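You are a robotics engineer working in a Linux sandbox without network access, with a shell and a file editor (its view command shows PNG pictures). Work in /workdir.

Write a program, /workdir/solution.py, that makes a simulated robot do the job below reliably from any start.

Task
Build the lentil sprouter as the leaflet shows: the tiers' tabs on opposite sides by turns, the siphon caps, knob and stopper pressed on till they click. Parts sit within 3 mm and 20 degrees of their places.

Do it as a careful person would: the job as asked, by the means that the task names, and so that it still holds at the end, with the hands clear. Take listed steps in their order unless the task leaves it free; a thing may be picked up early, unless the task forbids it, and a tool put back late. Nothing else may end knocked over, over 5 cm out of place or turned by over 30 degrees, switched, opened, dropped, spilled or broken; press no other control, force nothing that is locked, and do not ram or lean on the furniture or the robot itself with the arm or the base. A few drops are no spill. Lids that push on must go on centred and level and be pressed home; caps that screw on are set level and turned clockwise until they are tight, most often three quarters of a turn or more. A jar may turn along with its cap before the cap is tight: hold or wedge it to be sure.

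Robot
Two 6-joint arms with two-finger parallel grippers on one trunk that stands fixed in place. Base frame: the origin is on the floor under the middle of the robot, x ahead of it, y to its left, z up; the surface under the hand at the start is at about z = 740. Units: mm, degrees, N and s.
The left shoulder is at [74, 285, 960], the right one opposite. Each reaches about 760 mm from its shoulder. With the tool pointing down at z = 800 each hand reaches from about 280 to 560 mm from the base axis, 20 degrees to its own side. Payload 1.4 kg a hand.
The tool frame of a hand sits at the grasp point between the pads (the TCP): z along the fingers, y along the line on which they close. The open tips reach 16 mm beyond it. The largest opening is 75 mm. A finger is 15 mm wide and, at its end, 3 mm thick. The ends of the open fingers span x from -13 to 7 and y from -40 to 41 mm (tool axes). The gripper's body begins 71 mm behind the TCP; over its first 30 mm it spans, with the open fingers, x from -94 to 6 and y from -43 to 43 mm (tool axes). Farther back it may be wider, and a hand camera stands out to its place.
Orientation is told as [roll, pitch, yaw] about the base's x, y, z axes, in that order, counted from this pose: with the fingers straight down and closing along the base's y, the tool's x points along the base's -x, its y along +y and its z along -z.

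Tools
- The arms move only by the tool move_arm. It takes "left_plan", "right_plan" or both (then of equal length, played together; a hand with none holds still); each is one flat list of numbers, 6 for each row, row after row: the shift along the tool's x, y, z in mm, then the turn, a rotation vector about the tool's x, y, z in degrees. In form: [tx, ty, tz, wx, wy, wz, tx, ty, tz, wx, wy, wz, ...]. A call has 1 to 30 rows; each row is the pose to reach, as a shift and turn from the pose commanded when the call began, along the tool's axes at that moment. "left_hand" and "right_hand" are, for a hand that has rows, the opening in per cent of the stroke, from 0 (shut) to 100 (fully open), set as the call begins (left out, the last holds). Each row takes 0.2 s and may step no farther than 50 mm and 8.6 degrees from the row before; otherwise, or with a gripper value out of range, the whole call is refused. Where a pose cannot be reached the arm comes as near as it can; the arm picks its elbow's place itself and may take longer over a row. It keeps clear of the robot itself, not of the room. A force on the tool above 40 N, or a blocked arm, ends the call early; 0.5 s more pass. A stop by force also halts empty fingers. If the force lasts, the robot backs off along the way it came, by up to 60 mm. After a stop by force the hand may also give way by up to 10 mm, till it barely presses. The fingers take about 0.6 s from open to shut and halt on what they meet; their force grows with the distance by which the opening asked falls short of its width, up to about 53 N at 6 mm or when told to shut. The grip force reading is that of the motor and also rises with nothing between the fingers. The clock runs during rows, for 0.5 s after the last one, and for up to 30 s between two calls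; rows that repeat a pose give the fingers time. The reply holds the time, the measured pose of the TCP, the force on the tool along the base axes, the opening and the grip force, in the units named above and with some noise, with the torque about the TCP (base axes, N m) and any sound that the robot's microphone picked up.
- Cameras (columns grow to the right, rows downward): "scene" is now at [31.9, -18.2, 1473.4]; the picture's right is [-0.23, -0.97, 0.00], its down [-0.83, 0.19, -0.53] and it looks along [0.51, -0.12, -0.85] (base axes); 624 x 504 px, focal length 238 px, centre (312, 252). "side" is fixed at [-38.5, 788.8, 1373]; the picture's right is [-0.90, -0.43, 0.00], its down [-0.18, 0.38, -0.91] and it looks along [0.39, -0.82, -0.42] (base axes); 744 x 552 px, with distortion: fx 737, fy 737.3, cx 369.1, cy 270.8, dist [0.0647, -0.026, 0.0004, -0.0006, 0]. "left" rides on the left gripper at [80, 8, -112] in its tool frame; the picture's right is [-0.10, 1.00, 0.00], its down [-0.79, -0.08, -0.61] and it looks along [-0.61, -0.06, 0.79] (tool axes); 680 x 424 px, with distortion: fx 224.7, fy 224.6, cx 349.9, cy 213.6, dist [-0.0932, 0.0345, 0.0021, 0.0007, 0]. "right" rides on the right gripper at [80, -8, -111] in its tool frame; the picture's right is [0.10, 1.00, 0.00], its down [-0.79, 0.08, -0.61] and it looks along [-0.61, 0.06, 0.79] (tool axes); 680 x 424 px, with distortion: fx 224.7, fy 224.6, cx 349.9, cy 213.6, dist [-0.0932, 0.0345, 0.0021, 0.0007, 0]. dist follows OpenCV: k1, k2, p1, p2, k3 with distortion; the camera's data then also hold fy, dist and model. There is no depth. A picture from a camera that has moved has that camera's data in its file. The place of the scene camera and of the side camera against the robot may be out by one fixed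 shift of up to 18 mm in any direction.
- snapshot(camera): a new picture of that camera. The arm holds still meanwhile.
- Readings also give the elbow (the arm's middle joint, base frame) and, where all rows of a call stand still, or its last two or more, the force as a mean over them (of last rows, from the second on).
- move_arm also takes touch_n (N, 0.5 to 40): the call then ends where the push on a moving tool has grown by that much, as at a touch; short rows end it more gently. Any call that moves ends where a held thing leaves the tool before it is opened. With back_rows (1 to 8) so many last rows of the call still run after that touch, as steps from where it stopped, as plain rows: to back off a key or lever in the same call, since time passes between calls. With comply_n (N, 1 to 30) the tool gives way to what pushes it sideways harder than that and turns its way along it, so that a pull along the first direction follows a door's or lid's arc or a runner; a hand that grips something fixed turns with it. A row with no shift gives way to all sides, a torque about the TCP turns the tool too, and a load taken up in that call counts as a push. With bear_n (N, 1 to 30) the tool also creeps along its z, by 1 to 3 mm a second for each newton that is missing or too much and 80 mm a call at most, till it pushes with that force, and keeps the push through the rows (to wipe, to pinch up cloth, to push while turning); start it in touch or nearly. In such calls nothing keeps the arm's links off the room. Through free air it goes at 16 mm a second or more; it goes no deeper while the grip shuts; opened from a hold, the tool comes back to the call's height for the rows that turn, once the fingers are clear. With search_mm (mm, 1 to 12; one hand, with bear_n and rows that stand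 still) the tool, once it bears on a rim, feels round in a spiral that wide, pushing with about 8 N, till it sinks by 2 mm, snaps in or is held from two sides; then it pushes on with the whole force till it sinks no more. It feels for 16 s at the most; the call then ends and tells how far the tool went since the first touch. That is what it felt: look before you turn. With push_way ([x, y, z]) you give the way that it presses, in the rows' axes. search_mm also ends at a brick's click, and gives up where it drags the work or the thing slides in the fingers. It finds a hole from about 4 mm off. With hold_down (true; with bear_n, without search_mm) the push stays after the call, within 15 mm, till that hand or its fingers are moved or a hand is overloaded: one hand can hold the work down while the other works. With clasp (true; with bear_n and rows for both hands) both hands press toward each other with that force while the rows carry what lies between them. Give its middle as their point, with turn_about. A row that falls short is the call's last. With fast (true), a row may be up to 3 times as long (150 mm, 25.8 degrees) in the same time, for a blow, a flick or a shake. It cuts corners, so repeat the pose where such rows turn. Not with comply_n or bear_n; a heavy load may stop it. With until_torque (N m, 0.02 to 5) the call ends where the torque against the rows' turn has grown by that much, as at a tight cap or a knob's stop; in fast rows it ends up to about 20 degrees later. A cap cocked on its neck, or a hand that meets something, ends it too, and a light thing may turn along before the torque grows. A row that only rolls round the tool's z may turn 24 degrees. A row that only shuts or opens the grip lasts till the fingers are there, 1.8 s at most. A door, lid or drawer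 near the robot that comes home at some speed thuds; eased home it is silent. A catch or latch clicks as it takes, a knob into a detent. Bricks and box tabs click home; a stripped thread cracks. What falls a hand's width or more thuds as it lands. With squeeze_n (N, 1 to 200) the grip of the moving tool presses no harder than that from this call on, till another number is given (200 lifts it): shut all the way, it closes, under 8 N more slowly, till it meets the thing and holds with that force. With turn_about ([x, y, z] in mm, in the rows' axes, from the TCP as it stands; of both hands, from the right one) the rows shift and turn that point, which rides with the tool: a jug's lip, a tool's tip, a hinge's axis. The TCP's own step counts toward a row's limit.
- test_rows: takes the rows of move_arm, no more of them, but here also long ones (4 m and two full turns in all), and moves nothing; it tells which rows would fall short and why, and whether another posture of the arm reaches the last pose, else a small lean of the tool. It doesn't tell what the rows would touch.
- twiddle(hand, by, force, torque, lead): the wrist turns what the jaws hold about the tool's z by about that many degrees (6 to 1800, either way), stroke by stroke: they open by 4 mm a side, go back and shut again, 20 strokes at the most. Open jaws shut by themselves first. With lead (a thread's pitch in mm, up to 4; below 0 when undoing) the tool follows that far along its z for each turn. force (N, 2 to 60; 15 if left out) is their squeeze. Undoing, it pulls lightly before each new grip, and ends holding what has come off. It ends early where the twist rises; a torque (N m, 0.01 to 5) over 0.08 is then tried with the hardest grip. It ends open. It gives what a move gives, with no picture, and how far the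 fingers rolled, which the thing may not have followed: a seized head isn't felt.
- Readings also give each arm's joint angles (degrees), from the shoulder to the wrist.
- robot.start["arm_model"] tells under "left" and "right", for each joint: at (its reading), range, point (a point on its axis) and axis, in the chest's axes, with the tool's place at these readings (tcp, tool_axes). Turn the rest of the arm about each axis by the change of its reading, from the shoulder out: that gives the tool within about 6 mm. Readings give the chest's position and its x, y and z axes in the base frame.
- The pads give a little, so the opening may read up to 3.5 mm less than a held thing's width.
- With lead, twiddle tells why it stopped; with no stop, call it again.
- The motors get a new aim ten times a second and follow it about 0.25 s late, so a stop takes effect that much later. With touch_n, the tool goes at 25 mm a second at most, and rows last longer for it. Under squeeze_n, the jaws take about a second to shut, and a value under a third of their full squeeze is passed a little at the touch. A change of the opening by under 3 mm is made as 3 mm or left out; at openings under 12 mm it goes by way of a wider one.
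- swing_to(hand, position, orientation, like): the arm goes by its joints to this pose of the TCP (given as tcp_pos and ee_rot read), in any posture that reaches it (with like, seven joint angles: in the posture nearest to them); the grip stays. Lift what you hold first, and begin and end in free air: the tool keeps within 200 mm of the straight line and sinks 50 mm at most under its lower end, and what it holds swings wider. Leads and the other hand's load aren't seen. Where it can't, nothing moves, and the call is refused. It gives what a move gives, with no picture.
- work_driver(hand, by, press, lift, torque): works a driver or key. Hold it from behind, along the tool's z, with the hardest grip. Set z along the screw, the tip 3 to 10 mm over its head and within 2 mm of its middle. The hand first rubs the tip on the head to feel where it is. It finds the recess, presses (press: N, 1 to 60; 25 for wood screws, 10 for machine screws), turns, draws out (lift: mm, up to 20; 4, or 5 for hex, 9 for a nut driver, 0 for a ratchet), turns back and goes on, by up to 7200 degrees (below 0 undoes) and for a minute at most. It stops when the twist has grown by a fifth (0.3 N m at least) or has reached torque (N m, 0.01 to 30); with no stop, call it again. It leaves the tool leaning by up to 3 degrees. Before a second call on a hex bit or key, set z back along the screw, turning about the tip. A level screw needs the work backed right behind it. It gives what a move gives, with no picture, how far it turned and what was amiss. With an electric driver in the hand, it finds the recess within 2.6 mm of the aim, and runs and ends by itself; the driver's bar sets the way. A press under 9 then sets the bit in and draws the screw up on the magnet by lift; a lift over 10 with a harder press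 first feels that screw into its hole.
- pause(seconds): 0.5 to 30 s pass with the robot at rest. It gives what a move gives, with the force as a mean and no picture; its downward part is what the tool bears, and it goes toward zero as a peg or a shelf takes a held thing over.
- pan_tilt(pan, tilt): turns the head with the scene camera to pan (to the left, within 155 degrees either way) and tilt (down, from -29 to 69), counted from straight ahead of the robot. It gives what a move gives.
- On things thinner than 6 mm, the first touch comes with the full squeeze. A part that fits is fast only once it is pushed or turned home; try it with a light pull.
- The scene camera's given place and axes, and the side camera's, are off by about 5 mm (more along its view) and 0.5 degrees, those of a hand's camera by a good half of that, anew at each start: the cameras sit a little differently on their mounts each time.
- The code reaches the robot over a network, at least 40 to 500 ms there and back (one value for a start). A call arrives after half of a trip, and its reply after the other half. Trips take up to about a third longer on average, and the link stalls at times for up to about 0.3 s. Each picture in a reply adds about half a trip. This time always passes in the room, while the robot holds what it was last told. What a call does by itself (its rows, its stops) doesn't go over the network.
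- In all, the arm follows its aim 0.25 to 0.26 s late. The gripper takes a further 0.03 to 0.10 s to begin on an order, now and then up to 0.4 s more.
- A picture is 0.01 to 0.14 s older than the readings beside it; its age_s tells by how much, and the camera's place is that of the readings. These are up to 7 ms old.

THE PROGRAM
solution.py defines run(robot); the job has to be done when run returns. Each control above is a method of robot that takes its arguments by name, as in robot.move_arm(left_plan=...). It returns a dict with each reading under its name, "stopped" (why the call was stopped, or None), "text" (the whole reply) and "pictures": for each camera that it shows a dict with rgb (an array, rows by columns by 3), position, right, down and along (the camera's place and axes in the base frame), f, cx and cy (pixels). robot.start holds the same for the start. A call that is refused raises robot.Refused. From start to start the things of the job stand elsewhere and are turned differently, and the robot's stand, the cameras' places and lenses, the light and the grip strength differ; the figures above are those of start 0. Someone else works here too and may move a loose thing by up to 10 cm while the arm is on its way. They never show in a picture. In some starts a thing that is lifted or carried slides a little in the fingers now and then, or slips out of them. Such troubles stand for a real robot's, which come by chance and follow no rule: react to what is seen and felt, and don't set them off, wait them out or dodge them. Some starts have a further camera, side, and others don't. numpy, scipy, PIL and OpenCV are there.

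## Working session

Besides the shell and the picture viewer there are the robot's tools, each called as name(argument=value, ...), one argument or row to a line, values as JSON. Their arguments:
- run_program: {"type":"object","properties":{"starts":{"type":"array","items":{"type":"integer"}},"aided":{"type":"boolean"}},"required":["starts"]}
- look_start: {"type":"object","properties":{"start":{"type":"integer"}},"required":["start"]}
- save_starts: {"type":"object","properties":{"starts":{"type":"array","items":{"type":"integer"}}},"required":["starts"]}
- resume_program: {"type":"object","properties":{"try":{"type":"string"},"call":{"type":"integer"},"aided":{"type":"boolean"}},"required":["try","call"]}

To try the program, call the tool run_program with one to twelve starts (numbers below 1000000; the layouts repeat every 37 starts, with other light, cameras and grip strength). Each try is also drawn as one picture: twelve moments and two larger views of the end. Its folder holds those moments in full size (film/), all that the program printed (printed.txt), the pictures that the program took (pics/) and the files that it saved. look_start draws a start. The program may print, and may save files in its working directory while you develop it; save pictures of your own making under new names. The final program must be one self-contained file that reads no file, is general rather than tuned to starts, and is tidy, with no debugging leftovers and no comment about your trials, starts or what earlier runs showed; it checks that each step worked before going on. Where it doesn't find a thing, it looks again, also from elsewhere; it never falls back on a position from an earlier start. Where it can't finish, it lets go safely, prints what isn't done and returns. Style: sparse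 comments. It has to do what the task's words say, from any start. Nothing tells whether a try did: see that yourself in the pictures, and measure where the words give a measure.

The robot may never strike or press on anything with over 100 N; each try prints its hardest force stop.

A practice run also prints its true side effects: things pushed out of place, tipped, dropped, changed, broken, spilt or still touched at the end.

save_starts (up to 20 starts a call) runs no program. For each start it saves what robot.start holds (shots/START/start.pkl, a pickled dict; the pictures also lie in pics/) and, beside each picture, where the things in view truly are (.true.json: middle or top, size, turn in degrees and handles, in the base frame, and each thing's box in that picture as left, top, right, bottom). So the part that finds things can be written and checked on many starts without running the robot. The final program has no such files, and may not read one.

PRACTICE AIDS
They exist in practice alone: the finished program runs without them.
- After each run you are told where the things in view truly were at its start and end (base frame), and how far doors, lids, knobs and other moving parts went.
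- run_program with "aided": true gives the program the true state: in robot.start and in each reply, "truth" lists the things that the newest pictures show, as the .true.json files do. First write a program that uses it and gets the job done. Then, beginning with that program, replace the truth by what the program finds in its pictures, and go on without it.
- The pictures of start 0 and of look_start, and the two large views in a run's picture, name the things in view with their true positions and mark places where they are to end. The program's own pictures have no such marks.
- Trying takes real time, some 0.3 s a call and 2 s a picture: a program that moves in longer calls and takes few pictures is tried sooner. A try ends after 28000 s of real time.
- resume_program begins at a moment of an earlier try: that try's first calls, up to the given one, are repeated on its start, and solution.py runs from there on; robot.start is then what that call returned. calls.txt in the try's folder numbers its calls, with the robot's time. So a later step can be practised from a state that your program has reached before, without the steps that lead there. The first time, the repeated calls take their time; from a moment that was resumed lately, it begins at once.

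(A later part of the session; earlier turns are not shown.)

```bash
cd /workdir; d=$(ls -d runs/*_start3 | tail -1); grep -v "sight\|749.0" $d/out.txt | sed 's/miss.*//; s/play right//' | cut -c1-190
```

```text
 79    0.0 travel right [ 498.79 -191.46  891.95] [15.15 56.73 40.5  81.07 91.31  0.45] cost 75 room 35 17
 80  105.4    11 {} -> [ 497.85 -192.11  891.31] err [ 1.03 -0.36  0.57  0.49 -0.   -0.61] F [2.9 0.8 0.1] gap 25.9 None None
 81  105.4   look right 5 wobble [ 0.52 -0.42 -0.5   0.11  0.01 -0.15] 
 81  105.4     turn green tier d 193 strength 0.95 rival 0.06 yaw 268.5 -> -92.1 r 23.4
 81  105.4 travel right [ 491.93 -324.83  827.75] [-5.7  63.12 45.53 79.02 88.   22.09] cost 223 room 20 33
 82  108.5    11 {} -> [ 491.64 -324.21  826.88] err [ 0.43  0.42  0.95 -0.05  0.15  0.  ] F [ 2.3 -0.3  0.3] gap 25.9 None None
 83  108.5   look right 3 wobble [-0.14  0.23  0.99 -0.07 -0.16  0.02] 
 83  108.5 plan -110.0 60.0 -10.0 70.09480722739598 71.37685702080154
 83  108.5 travel right [ 435.47 -287.46  795.69] [ -7.8   31.27 111.73  33.64  81.88 100.4 ] cost 908 room -0 33
 84  114.0    22 {'right_hand': 42.666666666666664} -> [ 436.85 -287.99  797.53] err [ 0.22  1.53 -1.83 -0.32  0.02 -0.02] F [-0.2 -0.1  0.3] gap 31.9 None None
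 85  114.0   look right 3 wobble [ 0.25  0.06 -0.02 -0.01 -0.05 -0.04] 
 86  115.1    2 {} -> [ 434.13 -287.54  779.82] err [-0.51 -1.2  -0.26 -0.14  0.01  0.01] F [ 1.2 -0.2  0.8] gap 31.9 None None
 87  115.8    1 {} -> [ 436.12 -287.21  779.1 ] err [ 0.36  0.55  0.64 -0.24  0.01  0.01] F [-1.3  0.9  0.6] gap 31.9 None None
 88  116.8    2 {} -> [ 436.45 -286.72  766.62] err [ 1.15  0.72 -0.74  0.15  0.11  0.11] F [-0.5 -0.7  0.6] gap 31.9 None None
 89  116.8   look right 1 wobble [ 0.18  0.11  0.21 -0.02  0.04 -0.  ] 
 90  118.5    4 {'right_hand': 0.0} -> [ 436.42 -286.2   765.77] err [ 0.57 -0.55  0.68  0.12  0.   -0.1 ] F [-1.  -0.2  1.1] gap 16.9 None None
 90  118.5 grip [-11.45  -0.42  23.99 141.19 100.93  12.32]
 91  119.6    3 {} -> [ 435.7  -285.52  804.45] err [ 0.23 -0.93  1.34 -0.    0.    0.  ] F [ 0.2 -0.3 -1. ] gap 16.9 None None
 92  119.6   look right 3 wobble [ 0.29  0.36  0.57 -0.05 -0.09  0.06] 
 92  119.6   held siphon cap shown 0.28 q 0.29 [-2.67  0.37 -0.5 ] sd [ 0.89  7.47 13.35]
 92  119.6   held siphon cap shown 0.28 q 0.47 [ 0.    1.02 -0.  ] sd [ 6.96 28.89 50.3 ]
 93  119.6 TRUTH siphon cap [436.0, -290.0, 789.0] yaw -101.0 tilt 0 [778.0, 800.0]
 93  119.6 expect [ 432.67 -292.52  789.56]
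 93  119.6 travel right [ 445.44 -233.26  860.99] [ 19.52  40.79  78.38  65.2   99.1  -51.57] cost 753 room -0 49
 94  125.5    24 {} -> [ 339.81 -257.92  896.6 ] err [-1.49  0.12 -1.14 -0.46  0.07  0.31] F [-0.9  1.  -0.9] gap 16.9 None None
 95  130.9    24 {} -> [ 444.56 -233.03  860.49] err [-0.03  0.92  0.49 -0.1   0.15 -0.16] F [-1.5 -1.1 -0.4] gap 16.9 None None
 96  130.9   look right 5 wobble [-0.86  0.72 -0.49 -0.17 -0.08 -0.03] 
 96  130.9   held siphon cap shown 0.28 q 0.47 [-0.68 -1.08 -0.72] sd [ 5.65 23.02 39.94]
 96  130.9     turn green tier d 198 strength 0.00 rival -0.00 yaw 0.0 -> -7.2 r 24.4
 97  130.9 TRUTH green sprouting tier [448.0, -212.0, 805.0] yaw -91.0 tilt 0 [784.0, 826.0]
 97  130.9 TRUTH siphon cap [450.0, -225.0, 845.0] yaw 78.0 tilt 1 [834.0, 857.0]
 97  130.9 foot [ 448.23 -225.73  835.88] spot None
 97  130.9 Traceback (most recent call last):
  File "solution.py", line 1138, in dev_run
    try: main(spy)
         ~~~~^^^^^
  File "solution.py", line 1173, in main
    goal = shift(*(spot - foot)) @ arm.pose
                   ~~~~~^~~~~~
TypeError: unsupported operand type(s) for -: 'NoneType' and 'float'
```

```bash
cd /workdir; ls; ls src dev runs; wc -l src/*.py dev/*.py
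```

```text
dev
pics
runs
shots
solution.py
src
start0
dev:
a.png
all.txt
b.png
ba-0.9.pkl
ba.py
ba0.9.pkl
ba0.pkl
base0.py
cam.py
crop.py
f1.py
f2.py
fit0.py
g1.py
g2.py
g3.py
g4.py
h1.py
hooks.py
k1.py
k10.pkl
k2.py
k3.pkl
k3.py
k5.pkl
kin.py
lay.py
lf.png
lib.py
mk.py
s1.py
sheet.py
sheet0.png
sheet12.png
sheet24.png
sheet36.png
side.png
t1.py
truth.py
v1.py
x1.py
x2.py
x3.py
x4.py

runs:
002_start1
004_start3
005_start3
006_start10
006_start3
006_start5
007_start3
008_start3
008_start7
009_start3
010_start3
011_start3
012_start3

src:
a_geometry.py
b_vision.py
c_arm.py
d_parts.py
e_room.py
f_eyes.py
g_hands.py
   138 src/a_geometry.py
   162 src/b_vision.py
   224 src/c_arm.py
   110 src/d_parts.py
    67 src/e_room.py
   332 src/f_eyes.py
    62 src/g_hands.py
    54 dev/ba.py
    19 dev/base0.py
    24 dev/cam.py
    14 dev/crop.py
    14 dev/f1.py
    28 dev/f2.py
    74 dev/fit0.py
    12 dev/g1.py
    27 dev/g2.py
    20 dev/g3.py
    23 dev/g4.py
    21 dev/h1.py
    50 dev/hooks.py
    51 dev/k1.py
    48 dev/k2.py
    20 dev/k3.py
    16 dev/kin.py
    25 dev/lay.py
    39 dev/lib.py
     5 dev/mk.py
    11 dev/s1.py
    14 dev/sheet.py
    19 dev/t1.py
     8 dev/truth.py
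    75 dev/v1.py
    16 dev/x1.py
    48 dev/x2.py
    19 dev/x3.py
    38 dev/x4.py
  1927 total
```

```bash
cd /workdir; cat src/a_geometry.py src/b_vision.py
```

```text
"""Builds the lentil sprouter: bowl, three tiers with their siphon caps, lid, knob and stopper.

Poses are 4x4 matrices in the base frame (mm, degrees). The arms read their own pose some degrees
wrong, so every picture from a hand also refines a model of that error.
"""
import cv2
import numpy as np
from scipy import ndimage
from scipy.spatial.transform import Rotation

TABLE = 740.0
X, Y, Z = 0, 1, 2


class Failed(Exception):
    pass


# ---------------------------------------------------------------- geometry

def shift(x=0.0, y=0.0, z=0.0):
    offset = np.stack(np.broadcast_arrays(x, y, z), -1)
    pose = np.zeros(offset.shape[:-1] + (4, 4)) + np.eye(4)
    pose[..., :3, 3] = offset
    return pose


def turn(axis, degrees):
    angle = np.radians(degrees)
    i, j = (axis + 1) % 3, (axis + 2) % 3
    pose = np.zeros(np.shape(angle) + (4, 4)) + np.eye(4)
    pose[..., i, i] = pose[..., j, j] = np.cos(angle)
    pose[..., j, i] = np.sin(angle)
    pose[..., i, j] = -np.sin(angle)
    return pose


def from_twist(twist):
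    twist = np.asarray(twist, float)
    pose = shift(*np.moveaxis(twist[..., :3], -1, 0))
    rotation = Rotation.from_rotvec(twist[..., 3:].reshape(-1, 3), degrees=True)
    pose[..., :3, :3] = rotation.as_matrix().reshape(twist.shape[:-1] + (3, 3))
    return pose


def to_twist(pose):
    rotation = Rotation.from_matrix(pose[..., :3, :3].reshape(-1, 3, 3)).as_rotvec(degrees=True)
    return np.concatenate([pose[..., :3, 3], rotation.reshape(pose.shape[:-2] + (3,))], -1)


def inverse(pose):
    back = np.zeros_like(pose) + np.eye(4)
    back[..., :3, :3] = pose[..., :3, :3].swapaxes(-1, -2)
    back[..., :3, 3:] = -back[..., :3, :3] @ pose[..., :3, 3:]
    return back


def carry(pose, points):
    return np.asarray(points, float) @ pose[..., :3, :3].swapaxes(-1, -2) + pose[..., None, :3, 3]


def origin(pose):
    return pose[..., :3, 3]


def norm(vectors):
    return np.linalg.norm(vectors, axis=-1)


def wrap(degrees):
    return (degrees + 180) % 360 - 180


def bearing(vectors):
    return np.degrees(np.arctan2(vectors[..., 1], vectors[..., 0]))


def heading(degrees):
    return turn(Z, degrees)[..., :3, 0]


def ramp(values, low, high):
    return np.clip((values - low) / (high - low), 0, 1)


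def grid(*axes):
    return [a.ravel() for a in np.meshgrid(*[np.asarray(a, float) for a in axes], indexing='ij')]


def circle(radius, z, count=72, x=0.0):
    return heading(np.arange(count) * 360 / count) * radius + [x, 0, z]


def tool_pose(point, yaw, lean):
    """Fingers down at point, closing square to yaw, and pointing along yaw by lean degrees."""
    return shift(*np.moveaxis(np.asarray(point, float), -1, 0)) @ turn(Z, yaw) @ turn(Y, 180 - lean)


# ---------------------------------------------------------------- kinematics

SHOULDER, UPPER_ARM, FOREARM, WRIST, HAND = 20.0, 264.0, (-60.0, 245.0), 74.0, (43.6, 0.0, 166.5)
JOINT_LOW = np.array([-148, -88, 2, -88, 2, -118])
JOINT_HIGH = np.array([173, 118, 175, 88, 178, 118])
ELBOW_STRAIGHT = np.degrees(np.arctan2(-FOREARM[0], FOREARM[1]))


def links(q):
    """Frames of the elbow, the forearm's end, the wrist and the tool, from the arm's own base."""
    q = np.moveaxis(q, -1, 0)
    elbow = turn(Z, q[0]) @ shift(SHOULDER) @ turn(Y, q[1]) @ shift(z=UPPER_ARM) @ turn(Y, q[2])
    end = elbow @ shift(FOREARM[0], 0, FOREARM[1]) @ turn(Y, q[3])
    wrist = end @ shift(z=WRIST) @ turn(X, q[4] - 90)
    return elbow, end, wrist, wrist @ turn(Z, q[5]) @ shift(*HAND)


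def solve_joints(tool):
    """The joint angles, elbow up, for a tool pose given from the arm's base; NaN beyond reach."""
    wrist = origin(tool @ inverse(shift(*HAND)))
    q0 = bearing(wrist)
    local = turn(Z, -q0) @ tool
    pitch = np.degrees(np.arctan2(local[..., 0, 2], local[..., 2, 2])) % 360
    roll = -np.degrees(np.arcsin(np.clip(local[..., 1, 2], -1, 1)))
    q5 = bearing((turn(X, -roll) @ turn(Y, -pitch) @ local)[..., :3, 0])
    out = norm(wrist[..., :2]) - SHOULDER - WRIST * np.sin(np.radians(pitch))
    up = wrist[..., 2] - WRIST * np.cos(np.radians(pitch))
    forearm = np.hypot(*FOREARM)
    cosine = (out ** 2 + up ** 2 - UPPER_ARM ** 2 - forearm ** 2) / (2 * UPPER_ARM * forearm)
    bend = np.arccos(np.where(np.abs(cosine) <= 1, cosine, np.nan))
    q1 = np.degrees(np.arctan2(out, up) - np.arctan2(forearm * np.sin(bend), UPPER_ARM + forearm * cosine))
    q2 = np.degrees(bend) + ELBOW_STRAIGHT
    return np.stack([q0, q1, q2, pitch - q1 - q2, roll + 90, q5], -1)


def joint_room(q):
    """Degrees left to the nearest joint limit or to a nearly straight elbow."""
    room = np.minimum(q - JOINT_LOW, JOINT_HIGH - q).min(-1)
    room = np.minimum(room, np.minimum(q[..., 2] - ELBOW_STRAIGHT - 12, 75 - np.abs(q[..., 4] - 90)))
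    return np.nan_to_num(room, nan=-90.0)


# ---------------------------------------------------------------- pictures

def likeness(rgb, colour):
    """How well white-balanced pixels match a named colour, from 0 to 1."""
    red, green, blue = np.moveaxis(rgb, -1, 0)
    light = rgb.max(-1)
    a, b = red - (green + blue) / 2, 0.866 * (green - blue)
    hue, purity = np.degrees(np.arctan2(b, a)), np.hypot(a, b) / (light + 0.05)
    cool = (green - red) / (light + 0.05)
    if colour == 'white':
        return ramp(cool, 0.12, 0.04) * ramp(purity, 0.4, 0.3) * ramp(light, 0.25, 0.4)
    if colour == 'table':
        return ramp(cool, 0.04, 0.09) * ramp(purity, 0.42, 0.32) * ramp(np.abs(wrap(hue - 130)), 65, 50)
    if colour == 'black':
        return ramp(light, 0.7, 0.45) * ramp(cool, 0.12, 0.06)
    middle, half, pure = {'red': (0, 12.5, 0.3), 'orange': (23, 15, 0.3), 'wood': (35, 20, 0.2),
                          'yellow': (51, 17, 0.28), 'green': (117, 35, 0.35), 'blue': (-140, 42, 0.2)}[colour]
    return ramp(np.abs(wrap(hue - middle)), half + 4, half - 4) * ramp(purity, pure - 0.08, pure + 0.08)


def table_tint(rgb):
    """The gains that balance a camera's colours, taken from the pale green table."""
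    smooth = cv2.GaussianBlur(rgb.astype(np.float32), (0, 0), 1.2) + 4
    chroma = np.log(smooth / smooth[..., 1:2])
    red, blue = chroma[..., 0], chroma[..., 2]
    table = (red < -0.03) & (red > -0.35) & (blue > -0.45) & (blue < 0) & (smooth[..., 1] > 50)
    if table.sum() < 500:
        return np.ones(3)
    return np.exp(-np.median(chroma[table], 0) - [0.19, 0, 0.12])


class View:
    def __init__(self, picture, tint):
        self.focal = np.array([picture['f'], picture.get('fy', picture['f'])])
        self.centre = np.array([picture['cx'], picture['cy']])
        self.lens = np.array(picture.get('dist', np.zeros(5)), float)
        self.pose = shift(*picture['position'])
        u, _, vt = np.linalg.svd(np.column_stack([picture['right'], picture['down'], picture['along']]))
        self.pose[:3, :3] = u @ vt
        rgb = np.asarray(picture['rgb'], np.float32) * tint.astype(np.float32)
        smooth = cv2.GaussianBlur(rgb, (0, 0), 0.9)
        table = likeness(smooth / 100, 'table') > 0.5
        level = float(np.median(smooth[table][:, 1])) if table.sum() > 500 else 100.0
        self.rgb, self.smooth = rgb / level, smooth / level
        self.hidden = np.zeros(rgb.shape[:2], np.float32)

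    def distort(self, flat):
        k1, k2, p1, p2, k3 = self.lens
        x, y = flat[..., 0], flat[..., 1]
        r2 = x * x + y * y
        gain = 1 + r2 * (k1 + r2 * (k2 + r2 * k3))
        return np.stack([x * gain + 2 * p1 * x * y + p2 * (r2 + 2 * x * x),
                         y * gain + p1 * (r2 + 2 * y * y) + 2 * p2 * x * y], -1)

    def flat(self, points):
        local = (points - origin(self.pose)) @ self.pose[:3, :3]
        return local[..., :2] / np.maximum(local[..., 2:], 0.2 * norm(local)[..., None] + 1e-6)

    def pixels(self, points):
        return np.clip(self.distort(self.flat(points)) * self.focal + self.centre, -3000, 3000)

    def on_plane(self, pixels, height):
        flat = seen = (np.asarray(pixels, float) - self.centre) / self.focal
        for _ in range(15):
            flat = flat + 0.8 * (seen - self.distort(flat))
        rays = np.concatenate([flat, np.ones_like(flat[..., :1])], -1) @ self.pose[:3, :3].T
        return origin(self.pose) + rays * (height - self.pose[2, 3]) / np.minimum(rays[..., 2:], -1e-3)

    @staticmethod
    def sample(image, pixels, outside=0.0):
        spots = pixels.reshape(-1, 2)
        coordinates = [spots[:, 1], spots[:, 0]]
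        planes = [ndimage.map_coordinates(plane, coordinates, order=1, cval=outside)
                  for plane in np.moveaxis(np.atleast_3d(image), -1, 0)]
        return np.stack(planes, -1).reshape(pixels.shape[:-1] + image.shape[2:])

    def shows(self, pixels):
        return self.sample(self.hidden, pixels, 1.0) < 0.01

    def match(self, colour, pixels):
        return likeness(self.sample(self.smooth, pixels), colour)

    def outline(self, points, count):
        """Evenly spread points on the outline of a convex body, and its outward normals in the picture."""
        flat = self.flat(points)
        corners = cv2.convexHull(flat.astype(np.float32), returnPoints=False).ravel()
        corners = np.append(corners, corners[0])
        length = np.append(0, np.cumsum(norm(np.diff(flat[corners], axis=0))))
        places = np.arange(count) * length[-1] / count

        def along(offset):
            return np.stack([np.interp((places + offset) % length[-1], length, c) for c in points[corners].T], -1)

        step = length[-1] / 400
        tangent = self.pixels(along(step)) - self.pixels(along(-step))
        return along(0), tangent[:, ::-1] * [1, -1] / (norm(tangent)[:, None] + 1e-9)

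    def hide(self, points, margin):
        hull = cv2.convexHull(self.flat(points).astype(np.float32))[:, 0]
        fine = np.linspace(hull, np.roll(hull, -1, 0), 6, axis=1).reshape(-1, 2)
        polygon = np.round(np.clip(self.distort(fine) * self.focal + self.centre, -3000, 3000)).astype(np.int32)
        cv2.fillPoly(self.hidden, [polygon], 1.0)
        cv2.polylines(self.hidden, [polygon], True, 1.0, 2 * margin + 1)

    def edges(self, pixels, normals, colour, reach):
        """How far along each normal the colour ends, to a fraction of a pixel, and whether it does."""
        steps = np.arange(-reach - 3, reach + 3.01, 0.5)
        line = pixels[:, None] + steps[:, None] * normals[:, None]
        across = (normals[:, ::-1] * [1, -1])[:, None]
        profile = sum(self.sample(self.rgb, line + side * across) for side in (-1, 0, 1)) / 3
        total = np.cumsum(np.pad(likeness(profile, colour), ((0, 0), (1, 0))), 1)
        at = np.arange(6, len(steps) - 6)
        drop = (total[:, at] - total[:, at - 5] - total[:, at + 6] + total[:, at + 1]) / 5
        best = np.argmax(drop - 0.15 * np.abs(steps[at]) / reach, 1)
        rows, offset = np.arange(len(pixels)), steps[at[best]]
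        for _ in range(2):
            middle = np.clip(np.round((offset - steps[0]) * 2).astype(int), 5, len(steps) - 6)
            window = profile[rows[:, None], middle[:, None] + np.arange(-5, 6)]
            inner, outer = window[:, :2].mean(1), window[:, -2:].mean(1)
            contrast = axis = inner - outer
            if colour != 'black':
                shade = outer / (norm(outer)[:, None] + 1e-9)
                axis = contrast - 0.9 * (contrast * shade).sum(1, keepdims=True) * shade
            share = ((window - outer[:, None]) * axis[:, None]).sum(-1)
            share = np.clip(share / np.maximum((contrast * axis).sum(1, keepdims=True), 1e-4), -0.1, 1.1)
            offset = steps[middle] + 0.5 * (share[:, 2:-2].sum(1) - 3.5)
        return offset, drop[rows, best] > 0.45


class Fit:
    """Shifts bodies until their outline lies on the edge of their colour in a view."""

    def __init__(self, view, bodies, colour, spread, reaches=(6, 4, 2.5, 2.5), count=120, usable=None):
        prior = np.diag(np.asarray(spread, float) ** -2.0)
        self.shift = np.zeros(3)
        for reach in reaches:
            outlines = [view.outline(body + self.shift, count) for body in bodies]
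            points, normals = (np.vstack(column) for column in zip(*outlines))
            pixels = view.pixels(points)
            shown = view.shows(pixels) & (usable(points - self.shift) if usable else True)
            offset, found = view.edges(pixels, normals, colour, reach)
            slope = np.stack([((view.pixels(points + 0.01 * axis) - pixels) * normals).sum(1) / 0.01
                              for axis in np.eye(3)], 1)
            step = np.zeros(3)
            for scale in (reach, reach / 3, reach / 5):
                weight = (found & shown) / (1 + ((offset - slope @ step) / scale) ** 2)
                normal = slope.T * weight @ slope
                step = np.linalg.solve(normal + prior, slope.T * weight @ offset - prior @ self.shift)
            self.shift = self.shift + step
        miss = offset - slope @ step
        self.shown = shown.mean()
        self.quality = (found & shown & (np.abs(miss) < 1)).sum() / max(shown.sum(), 10)
        self.misfit = np.where(found, np.minimum(miss ** 2 / 2, 1), 1)[shown].mean() if shown.any() else 1.0
        # Blur and shading move whole stretches of an edge together, which limits what many points can tell.
        nx, ny = normals.T
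        warps = np.stack([np.ones_like(nx), nx, ny, nx * nx - ny * ny, 2 * nx * ny], 1)
        root = np.sqrt(weight)[:, None]
        trust = root * np.linalg.inv(0.5 ** 2 * np.eye(len(nx)) + 0.2 ** 2 * (root * warps) @ (root * warps).T) * root.T
        self.covariance = np.linalg.inv(slope.T @ trust @ slope + np.eye(3) / 100 ** 2)
        self.free_shift = self.shift + self.covariance @ slope.T @ trust @ miss
```

```bash
cd /workdir; cat src/c_arm.py src/d_parts.py
```

```text
# ---------------------------------------------------------------- arms

STROKE = 75.0
TIP = 16.0
# Sections of a finger: z, x of its back edge (the front edge is at 7), thickness.
FINGER = np.array([(TIP, -4.5, 2.5), (-12, -30, 7), (-35, -56, 15), (-47, -96, 19), (-70, -96, 23)])
# Joint offsets; shift and turn of the arm's base; shift and turn of the camera about the TCP.
ERROR_SPREAD = np.repeat([2.5, 2.5, 8.0, 1.0, 0.3, 0.4], 3)
WOBBLE_SPREAD = np.repeat([0.7, 0.15], 3)


def finger_piece(index, side, gap):
    return np.array([(x, side * (gap / 2 + y), z) for z, back, thick in FINGER[index:index + 2]
                     for x in (back, 7) for y in (0, thick)])


def hand_balls(gap):
    """Centres (tool axes) and radii of balls that cover the hand, with some slack away from the tips."""
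    balls = []
    for z in (16, 11, 6, 0, -6, -12, -20, -28, -35, -47, -60):
        back, thick = (np.interp(-z, -FINGER[:, 0], FINGER[:, k]) for k in (1, 2))
        balls += [(x, side * (gap / 2 + y), z, (TIP - z) / 20) for side in (-1, 1) for y in (0, thick)
                  for x in np.linspace(back, 7, 3 if z > -10 else 5)]
    balls += [(x, y, z, 20) for x in (-78, -44, -10) for y in (-28, 0, 28) for z in (-84, -110)]
    balls += [(x, y, -120, 20) for x in (30, 60, 86) for y in (-12, 12)]
    balls = np.array(balls, float)
    return balls[:, :3], balls[:, 3]


class Arm:
    def __init__(self, robot, name):
        self.robot, self.name = robot, name
        self.side = 1 if name == 'left' else -1
        points = np.array(robot.start['arm_model'][name]['point']) + np.round(robot.start['chest position'])
        self.base = shift(points[0, 0], points[0, 1], points[1, 2])
        self.mount = (turn(Z, 5.6 * self.side) @ shift(80.4, 0, -111.55 - 0.45 * self.side)
                      @ turn(Y, -37.7) @ turn(Z, 90))
        self.expected = np.zeros(18)
        self.errors = np.zeros(18)
        self.wobble = np.eye(4)
        self.tint = table_tint(robot.start['pictures'][name]['rgb'])
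        self.calibrated = False
        self.held = None
        self.note(robot.start)

    def note(self, reply):
        roll, pitch, yaw = reply[self.name + '_ee_rot']
        self.read = shift(*reply[self.name + '_tcp_pos']) @ turn(Z, yaw) @ turn(Y, pitch) @ turn(X, roll) @ turn(Y, 180)
        self.force = np.array(reply[self.name + '_contact_force'], float)
        self.gap = reply[self.name + '_finger_gap']
        self.reply = reply

    def read_joints(self, read):
        return solve_joints(inverse(self.base) @ read)

    def true_base(self):
        return self.base @ from_twist(self.errors[6:12])

    def camera(self, q, errors):
        tool = self.base @ from_twist(errors[..., 6:12]) @ links(q + errors[..., :6])[3]
        return tool @ from_twist(errors[..., 12:]) @ self.mount

    def joints(self, pose):
        """What the joints have to read for the tool to be truly at pose."""
        return solve_joints(inverse(self.true_base()) @ pose @ inverse(self.wobble)) - self.errors[:6]

    def pose_at(self, q):
        return self.true_base() @ links(q + self.errors[:6])[3] @ self.wobble

    @property
    def q(self):
        return self.read_joints(self.read)

    @property
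    def pose(self):
        return self.pose_at(self.q)

    def room(self, *poses):
        return np.min([joint_room(self.joints(pose)) for pose in poses], 0)

    def balls(self, pose, gap):
        points, radii = hand_balls(gap)
        q = np.nan_to_num(self.joints(pose)) + self.errors[:6]
        elbow, end, wrist, _ = (self.true_base() @ frame for frame in links(q))
        limb = [carry(elbow, [(-60, 0, 60), (-60, 0, 150)]), carry(end, [(0, 0, 0), (-35, 0, WRIST)]),
                carry(wrist, [(0, 0, 0), (0, 0, 35)])]
        return np.concatenate([carry(pose, points)] + limb, -2), np.append(radii, [45, 45, 48, 42, 42, 42])

    def play(self, path, gap=None, **options):
        """Moves through joint readings, one a row; the rows count from where the tool is read to be."""
        if not np.isfinite(path).all():
            raise Failed('a pose is out of reach')
        if gap is not None:
            options[self.name + '_hand'] = float(np.clip(100 * gap / STROKE, 0, 100))
        rows = to_twist(inverse(self.read) @ self.base @ links(np.asarray(path))[3])
        self.note(self.robot.move_arm(**{self.name + '_plan': rows.round(3).ravel().tolist()}, **options))
        log('  play', self.name, len(rows), options, '->', origin(self.pose), 'err', to_twist(inverse(self.base @ links(path[-1])[3]) @ self.read), 'F', self.force, 'gap', self.gap, self.reply['stopped'], self.reply.get('sound'))  # dev
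        return self.reply['stopped']

    def go(self, goal, pace=15.0, rest=0, **options):
        """A straight move of about pace millimetres a row."""
        start = self.pose
        twist = to_twist(inverse(start) @ goal)
        count = int(np.clip(np.ceil(max(norm(twist[:3]) / pace, norm(twist[3:]) / 5)), 1, 30 - rest))
        shares = np.minimum(np.arange(1, count + rest + 1) / count, 1)
        return self.play(self.joints(start @ from_twist(shares[:, None] * twist)), **options)

    def settle(self, goal, within=0.6, pace=10.0, tries=4):
        """Goes to goal and takes out what friction leaves over."""
        for _ in range(tries):
            if self.go(goal, pace):
                return False
            miss = to_twist(inverse(goal) @ self.pose)
            if norm(miss[:3]) < within and norm(miss[3:]) < 0.7:
                return True
        return norm(miss[:3]) < 3 * within + 1

    def set_gap(self, gap, rows=3, **options):
        self.play(np.tile(self.q, (rows, 1)), gap, **options)

    def follow(self, path, gap=None):
        """Runs along a finely sampled path of joint readings, starting and ending gently."""
        poses = links(path)[3]
        steps = to_twist(inverse(poses[:-1]) @ poses[1:])
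        length = np.append(0, np.cumsum(np.maximum(norm(steps[:, :3]) / 36, norm(steps[:, 3:]) / 6) + 1e-6))
        calls = int(np.ceil(length[-1] / 20))
        count = int(np.ceil(1.25 * length[-1] / calls)) + 1
        share = np.arange(1, count + 1) / count
        share = share - 0.25 * np.sin(2 * np.pi * share) / (2 * np.pi)
        for call in range(calls):
            places = (call + share) * length[-1] / calls
            rows = np.stack([np.interp(places, length, joint) for joint in path.T], -1)
            if self.play(rows, gap) or norm(origin(self.read) - origin(self.base @ links(rows[-1])[3])) > 15:
                return False
        return True

    def snapshot(self):
        view = View(self.robot.snapshot(camera=self.name)['pictures'][self.name], self.tint)
        view.arm, view.q = self, self.read_joints(view.pose @ inverse(self.mount))
        view.gap = self.gap
        return view

    def measure_mount(self, views):
        """The open fingertips show how the camera sits on the hand."""
        shifts = []
        for view in views:
            placed, view.pose = view.pose, self.mount
            view.hidden[:] = 0
            tips = [finger_piece(0, side, view.gap) for side in (-1, 1)]
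            fit = Fit(view, tips, 'black', [4, 4, 4], (12, 8, 4, 2.5, 2.5), usable=lambda points: points[:, 2] > -8)
            view.pose = placed
            if fit.quality > 0.6:
                shifts.append(fit.shift)
        if shifts:
            self.errors[12:15] = self.expected[12:15] = MOUNT_BIAS - np.median(shifts, 0)
        log('mount', self.name, np.array(shifts))  # dev
        return bool(shifts)


MOUNT_BIAS = np.array([0.0, 0.0, -1.6])


class Mark:
    """A place that stays the same from picture to picture."""

    def __init__(self, point, spread):
        self.point, self.expected, self.spread = np.array(point, float), np.array(point, float), np.array(spread, float)


class Calibration:
    """Least squares over all sightings, for the arms' errors and the places of the marks."""

    def __init__(self, arms):
        self.arms, self.sightings = arms, []

    def add(self, view, seen):
        axes = view.pose[:3, :3]
        points = np.array([(point - origin(view.pose)) @ axes for _, point, _ in seen])
        covariances = np.array([axes.T @ covariance @ axes + 0.1 ** 2 * np.eye(3) for _, _, covariance in seen])
        view.sighting = dict(arm=view.arm, q=view.q, marks=[mark for mark, _, _ in seen], points=points,
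                             covariances=covariances, wobble=np.zeros(6), weights=np.ones(len(seen)))
        self.sightings.append(view.sighting)

    def solve(self, rounds=3):
        marks = list({id(mark): mark for sighting in self.sightings for mark in sighting['marks']}.values())
        first = {id(mark): 36 + 3 * k for k, mark in enumerate(marks)}
        expected = np.concatenate([arm.expected for arm in self.arms] + [mark.expected for mark in marks])
        prior = np.concatenate([ERROR_SPREAD] * 2 + [mark.spread for mark in marks]) ** -2.0
        for round_ in range(rounds + 1):
            state = np.concatenate([arm.errors for arm in self.arms] + [mark.point for mark in marks])
            normal, pull = np.diag(prior), prior * (expected - state)
            for sighting in self.sightings:
                slope, miss, trust = self.linearise(sighting, reweigh=round_ > 0)
                columns = np.concatenate([18 * self.arms.index(sighting['arm']) + np.arange(18)]
                                         + [first[id(mark)] + np.arange(3) for mark in sighting['marks']])
                normal[np.ix_(columns, columns)] += slope.T @ trust @ slope
                pull[columns] += slope.T @ trust @ miss
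            if round_ < rounds:
                state = state + np.linalg.solve(normal, pull)
                for k, arm in enumerate(self.arms):
                    arm.errors = state[18 * k:18 * k + 18]
                for mark in marks:
                    mark.point = state[first[id(mark)]:][:3]

    @staticmethod
    def linearise(sighting, reweigh):
        arm, count = sighting['arm'], len(sighting['marks'])
        cameras = arm.camera(sighting['q'], arm.errors + np.vstack([np.zeros(18), 0.01 * np.eye(18)]))
        cameras = np.concatenate([cameras, cameras[0] @ from_twist(0.01 * np.eye(6))])
        local = carry(inverse(cameras), [mark.point for mark in sighting['marks']]).reshape(25, -1)
        slope, miss = (local[1:] - local[0]).T / 0.01, sighting['points'].ravel() - local[0]
        sway = slope[:, 18:] * WOBBLE_SPREAD ** 2 @ slope[:, 18:].T
        for k, covariance in enumerate(sighting['covariances']):
            rows = slice(3 * k, 3 * k + 3)
            if reweigh:
                surprise = miss[rows] @ np.linalg.solve(covariance + sway[rows, rows], miss[rows])
                sighting['weights'][k] = 1 / (1 + (surprise / 12) ** 2)
            sway[rows, rows] += covariance / sighting['weights'][k] + (1 / sighting['weights'][k] - 1) * 0.2 * np.eye(3)
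        trust = np.linalg.inv(sway)
        sighting['wobble'] = WOBBLE_SPREAD ** 2 * (slope[:, 18:].T @ trust @ miss)
        sighting['miss'] = miss - slope[:, 18:] @ sighting['wobble']  # dev
        return np.hstack([slope[:, :18], np.kron(np.eye(count), cameras[0, :3, :3].T)]), miss, trust


# ---------------------------------------------------------------- parts

class Kind:
    def __init__(self, radius, height, rings, wall=None, floor=0.0, hole=None):
        self.radius, self.height, self.wall, self.floor = radius, height, wall, floor
        self.hole = hole
        self.body = np.vstack([circle(r, z, 72 if radius > 30 else 32) for r, z in rings])
        self.big = radius > 30


# A hole is (x, z, radius) in the part's axes, whose x points to the tab or the filler neck.
BOWL = Kind(60, 50, [(59.1, 2.3), (58.8, 22.6), (56.3, 50.7)], wall=52.0, floor=5)
TIER = Kind(55, 42, [(54.05, 4.5), (54.55, 42)], wall=52.0, floor=7, hole=(23.5, 29.5, 2.8))
LID = Kind(55, 11, [(54.9, 9.4), (54.9, 10.9)], hole=(33.3, 20.5, 6.5))
CAP = Kind(9, 22, [(8.3, 0.6), (8.75, 20.7), (7.5, 22.2)])
KNOB = Kind(13, 28, [(12.5, 0.4), (12.9, 26), (11.75, 27.7)])
STOPPER = Kind(10.5, 23, [(5.8, 0), (9.5, 8.3), (10.3, 13), (9, 22.8)])
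TAB = np.column_stack(grid((54, 76), (-6, 6), (15, 42)))


class Part:
    def __init__(self, name, kind, colour):
        self.name, self.kind, self.colour = name, kind, colour
        self.mark = self.attitude = self.seen = None
        self.turn_known = False
        self.built = False

    def put(self, pose, spread=(30, 30, 0.2)):
        self.mark, self.attitude = Mark(origin(pose), spread), shift(*-origin(pose)) @ pose

    @property
    def pose(self):
        return shift(*self.mark.point) @ self.attitude

    @property
    def middle(self):
        return origin(self.pose @ shift(z=self.kind.height / 2))

    @property
    def yaw(self):
        return bearing(self.attitude[:3, 0])

    @property
    def upright(self):
        return self.attitude[2, 2] > 0.9

    def body(self):
        return carry(self.pose, self.kind.body)

    def distance(self, points):
        """From points to the part, which is taken as a few rings and upright or lying cylinders."""
        kind = self.kind
        x, y, z = np.moveaxis((points - self.mark.point) @ self.attitude[:3, :3], -1, 0)

        def solid(across, top):
            beyond = np.maximum(z - top, -z)
            return np.where((across > 0) | (beyond > 0), np.hypot(np.maximum(across, 0), np.maximum(beyond, 0)),
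                            np.maximum(across, beyond))

        out = np.hypot(x, y)
        pieces = [solid(out - kind.radius, kind.floor if kind.wall else kind.height)]
        if kind.wall:
            pieces.append(solid(np.maximum(out - kind.radius, kind.wall - out), kind.height))
        if kind is TIER and self.turn_known:
            pieces += [solid(np.maximum(np.abs(x - 65) - 10, np.abs(y) - 6), 40), solid(np.hypot(x - 24, y) - 5, 29)]
        elif kind is TIER:
            pieces.append(solid(out - 75, 40))
        elif kind is LID:
            pieces.append(solid(np.hypot(x - 34, y) - 11, 21) if self.turn_known else solid(out - 47, 21))
            pieces.append(solid(out - 5, 24))
        return np.min(pieces, 0)


def scores(view, part, feet):
    """For places on the table: how much the view looks like the part standing there, and how much is seen."""
    kind, eye = part.kind, origin(view.pose)
    away = feet - eye
    ring = heading(bearing(away)[:, None] + np.arange(15, 360, 30))
    far = np.cos(np.radians(np.arange(15, 360, 30))) > 0
    top = far | (norm(away[:, :2]) < kind.radius)[:, None]
    bottom = 9 if kind in (LID, STOPPER) else 2
    rim = view.pixels(feet[:, None] + ring * (kind.radius - 1) + np.where(top, kind.height, bottom)[..., None] * [0, 0, 1])
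    middle = rim.mean(1, keepdims=True)
    outward = (rim - middle) / (norm(rim - middle)[..., None] + 1e-6)
    slack = (1.0 + (6 if kind is CAP else 2.5) * view.focal[0] / norm(away))[:, None, None]
    inner, outer = rim - outward * np.minimum(slack, 0.45 * norm(rim - middle)[..., None]), rim + outward * slack
    shown = view.shows(inner) & view.shows(outer)
    inside = (view.match(part.colour, inner) + view.match(part.colour, (inner + 2 * middle) / 3)) / 2
    outside = (view.match(part.colour, outer) + 1 - view.match('table', outer)) / 2
    return ((inside - outside) * shown).mean(1), shown.mean(1)


def best_places(views, part, centre, radius, count=1):
    """The likeliest places for a part within radius of centre, as (score, foot), best first."""
    step = 4.0 if part.kind.big else 2.5
    span = np.arange(-radius, radius + step, step)
    feet = np.column_stack(grid(centre[0] + span, centre[1] + span, [centre[2]]))
    feet = feet[norm(feet - centre) <= radius]
    middles = feet + [0, 0, part.kind.height * 0.7]
    feet = feet[np.max([view.match(part.colour, view.pixels(middles)) for view in views], 0) > 0.3]
    total, seen = np.sum([scores(view, part, feet) for view in views], 0) if len(feet) else np.zeros((2, 0))
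    score = total / np.maximum(seen, 0.7 if len(views) == 1 else 1.5)
    places = []
    while len(places) < count and len(score) and score.max() > 0.25:
        best = np.argmax(score)
        places.append((score[best], feet[best]))
        score[norm(feet - feet[best]) < 1.9 * part.kind.radius] = 0
    return places
```

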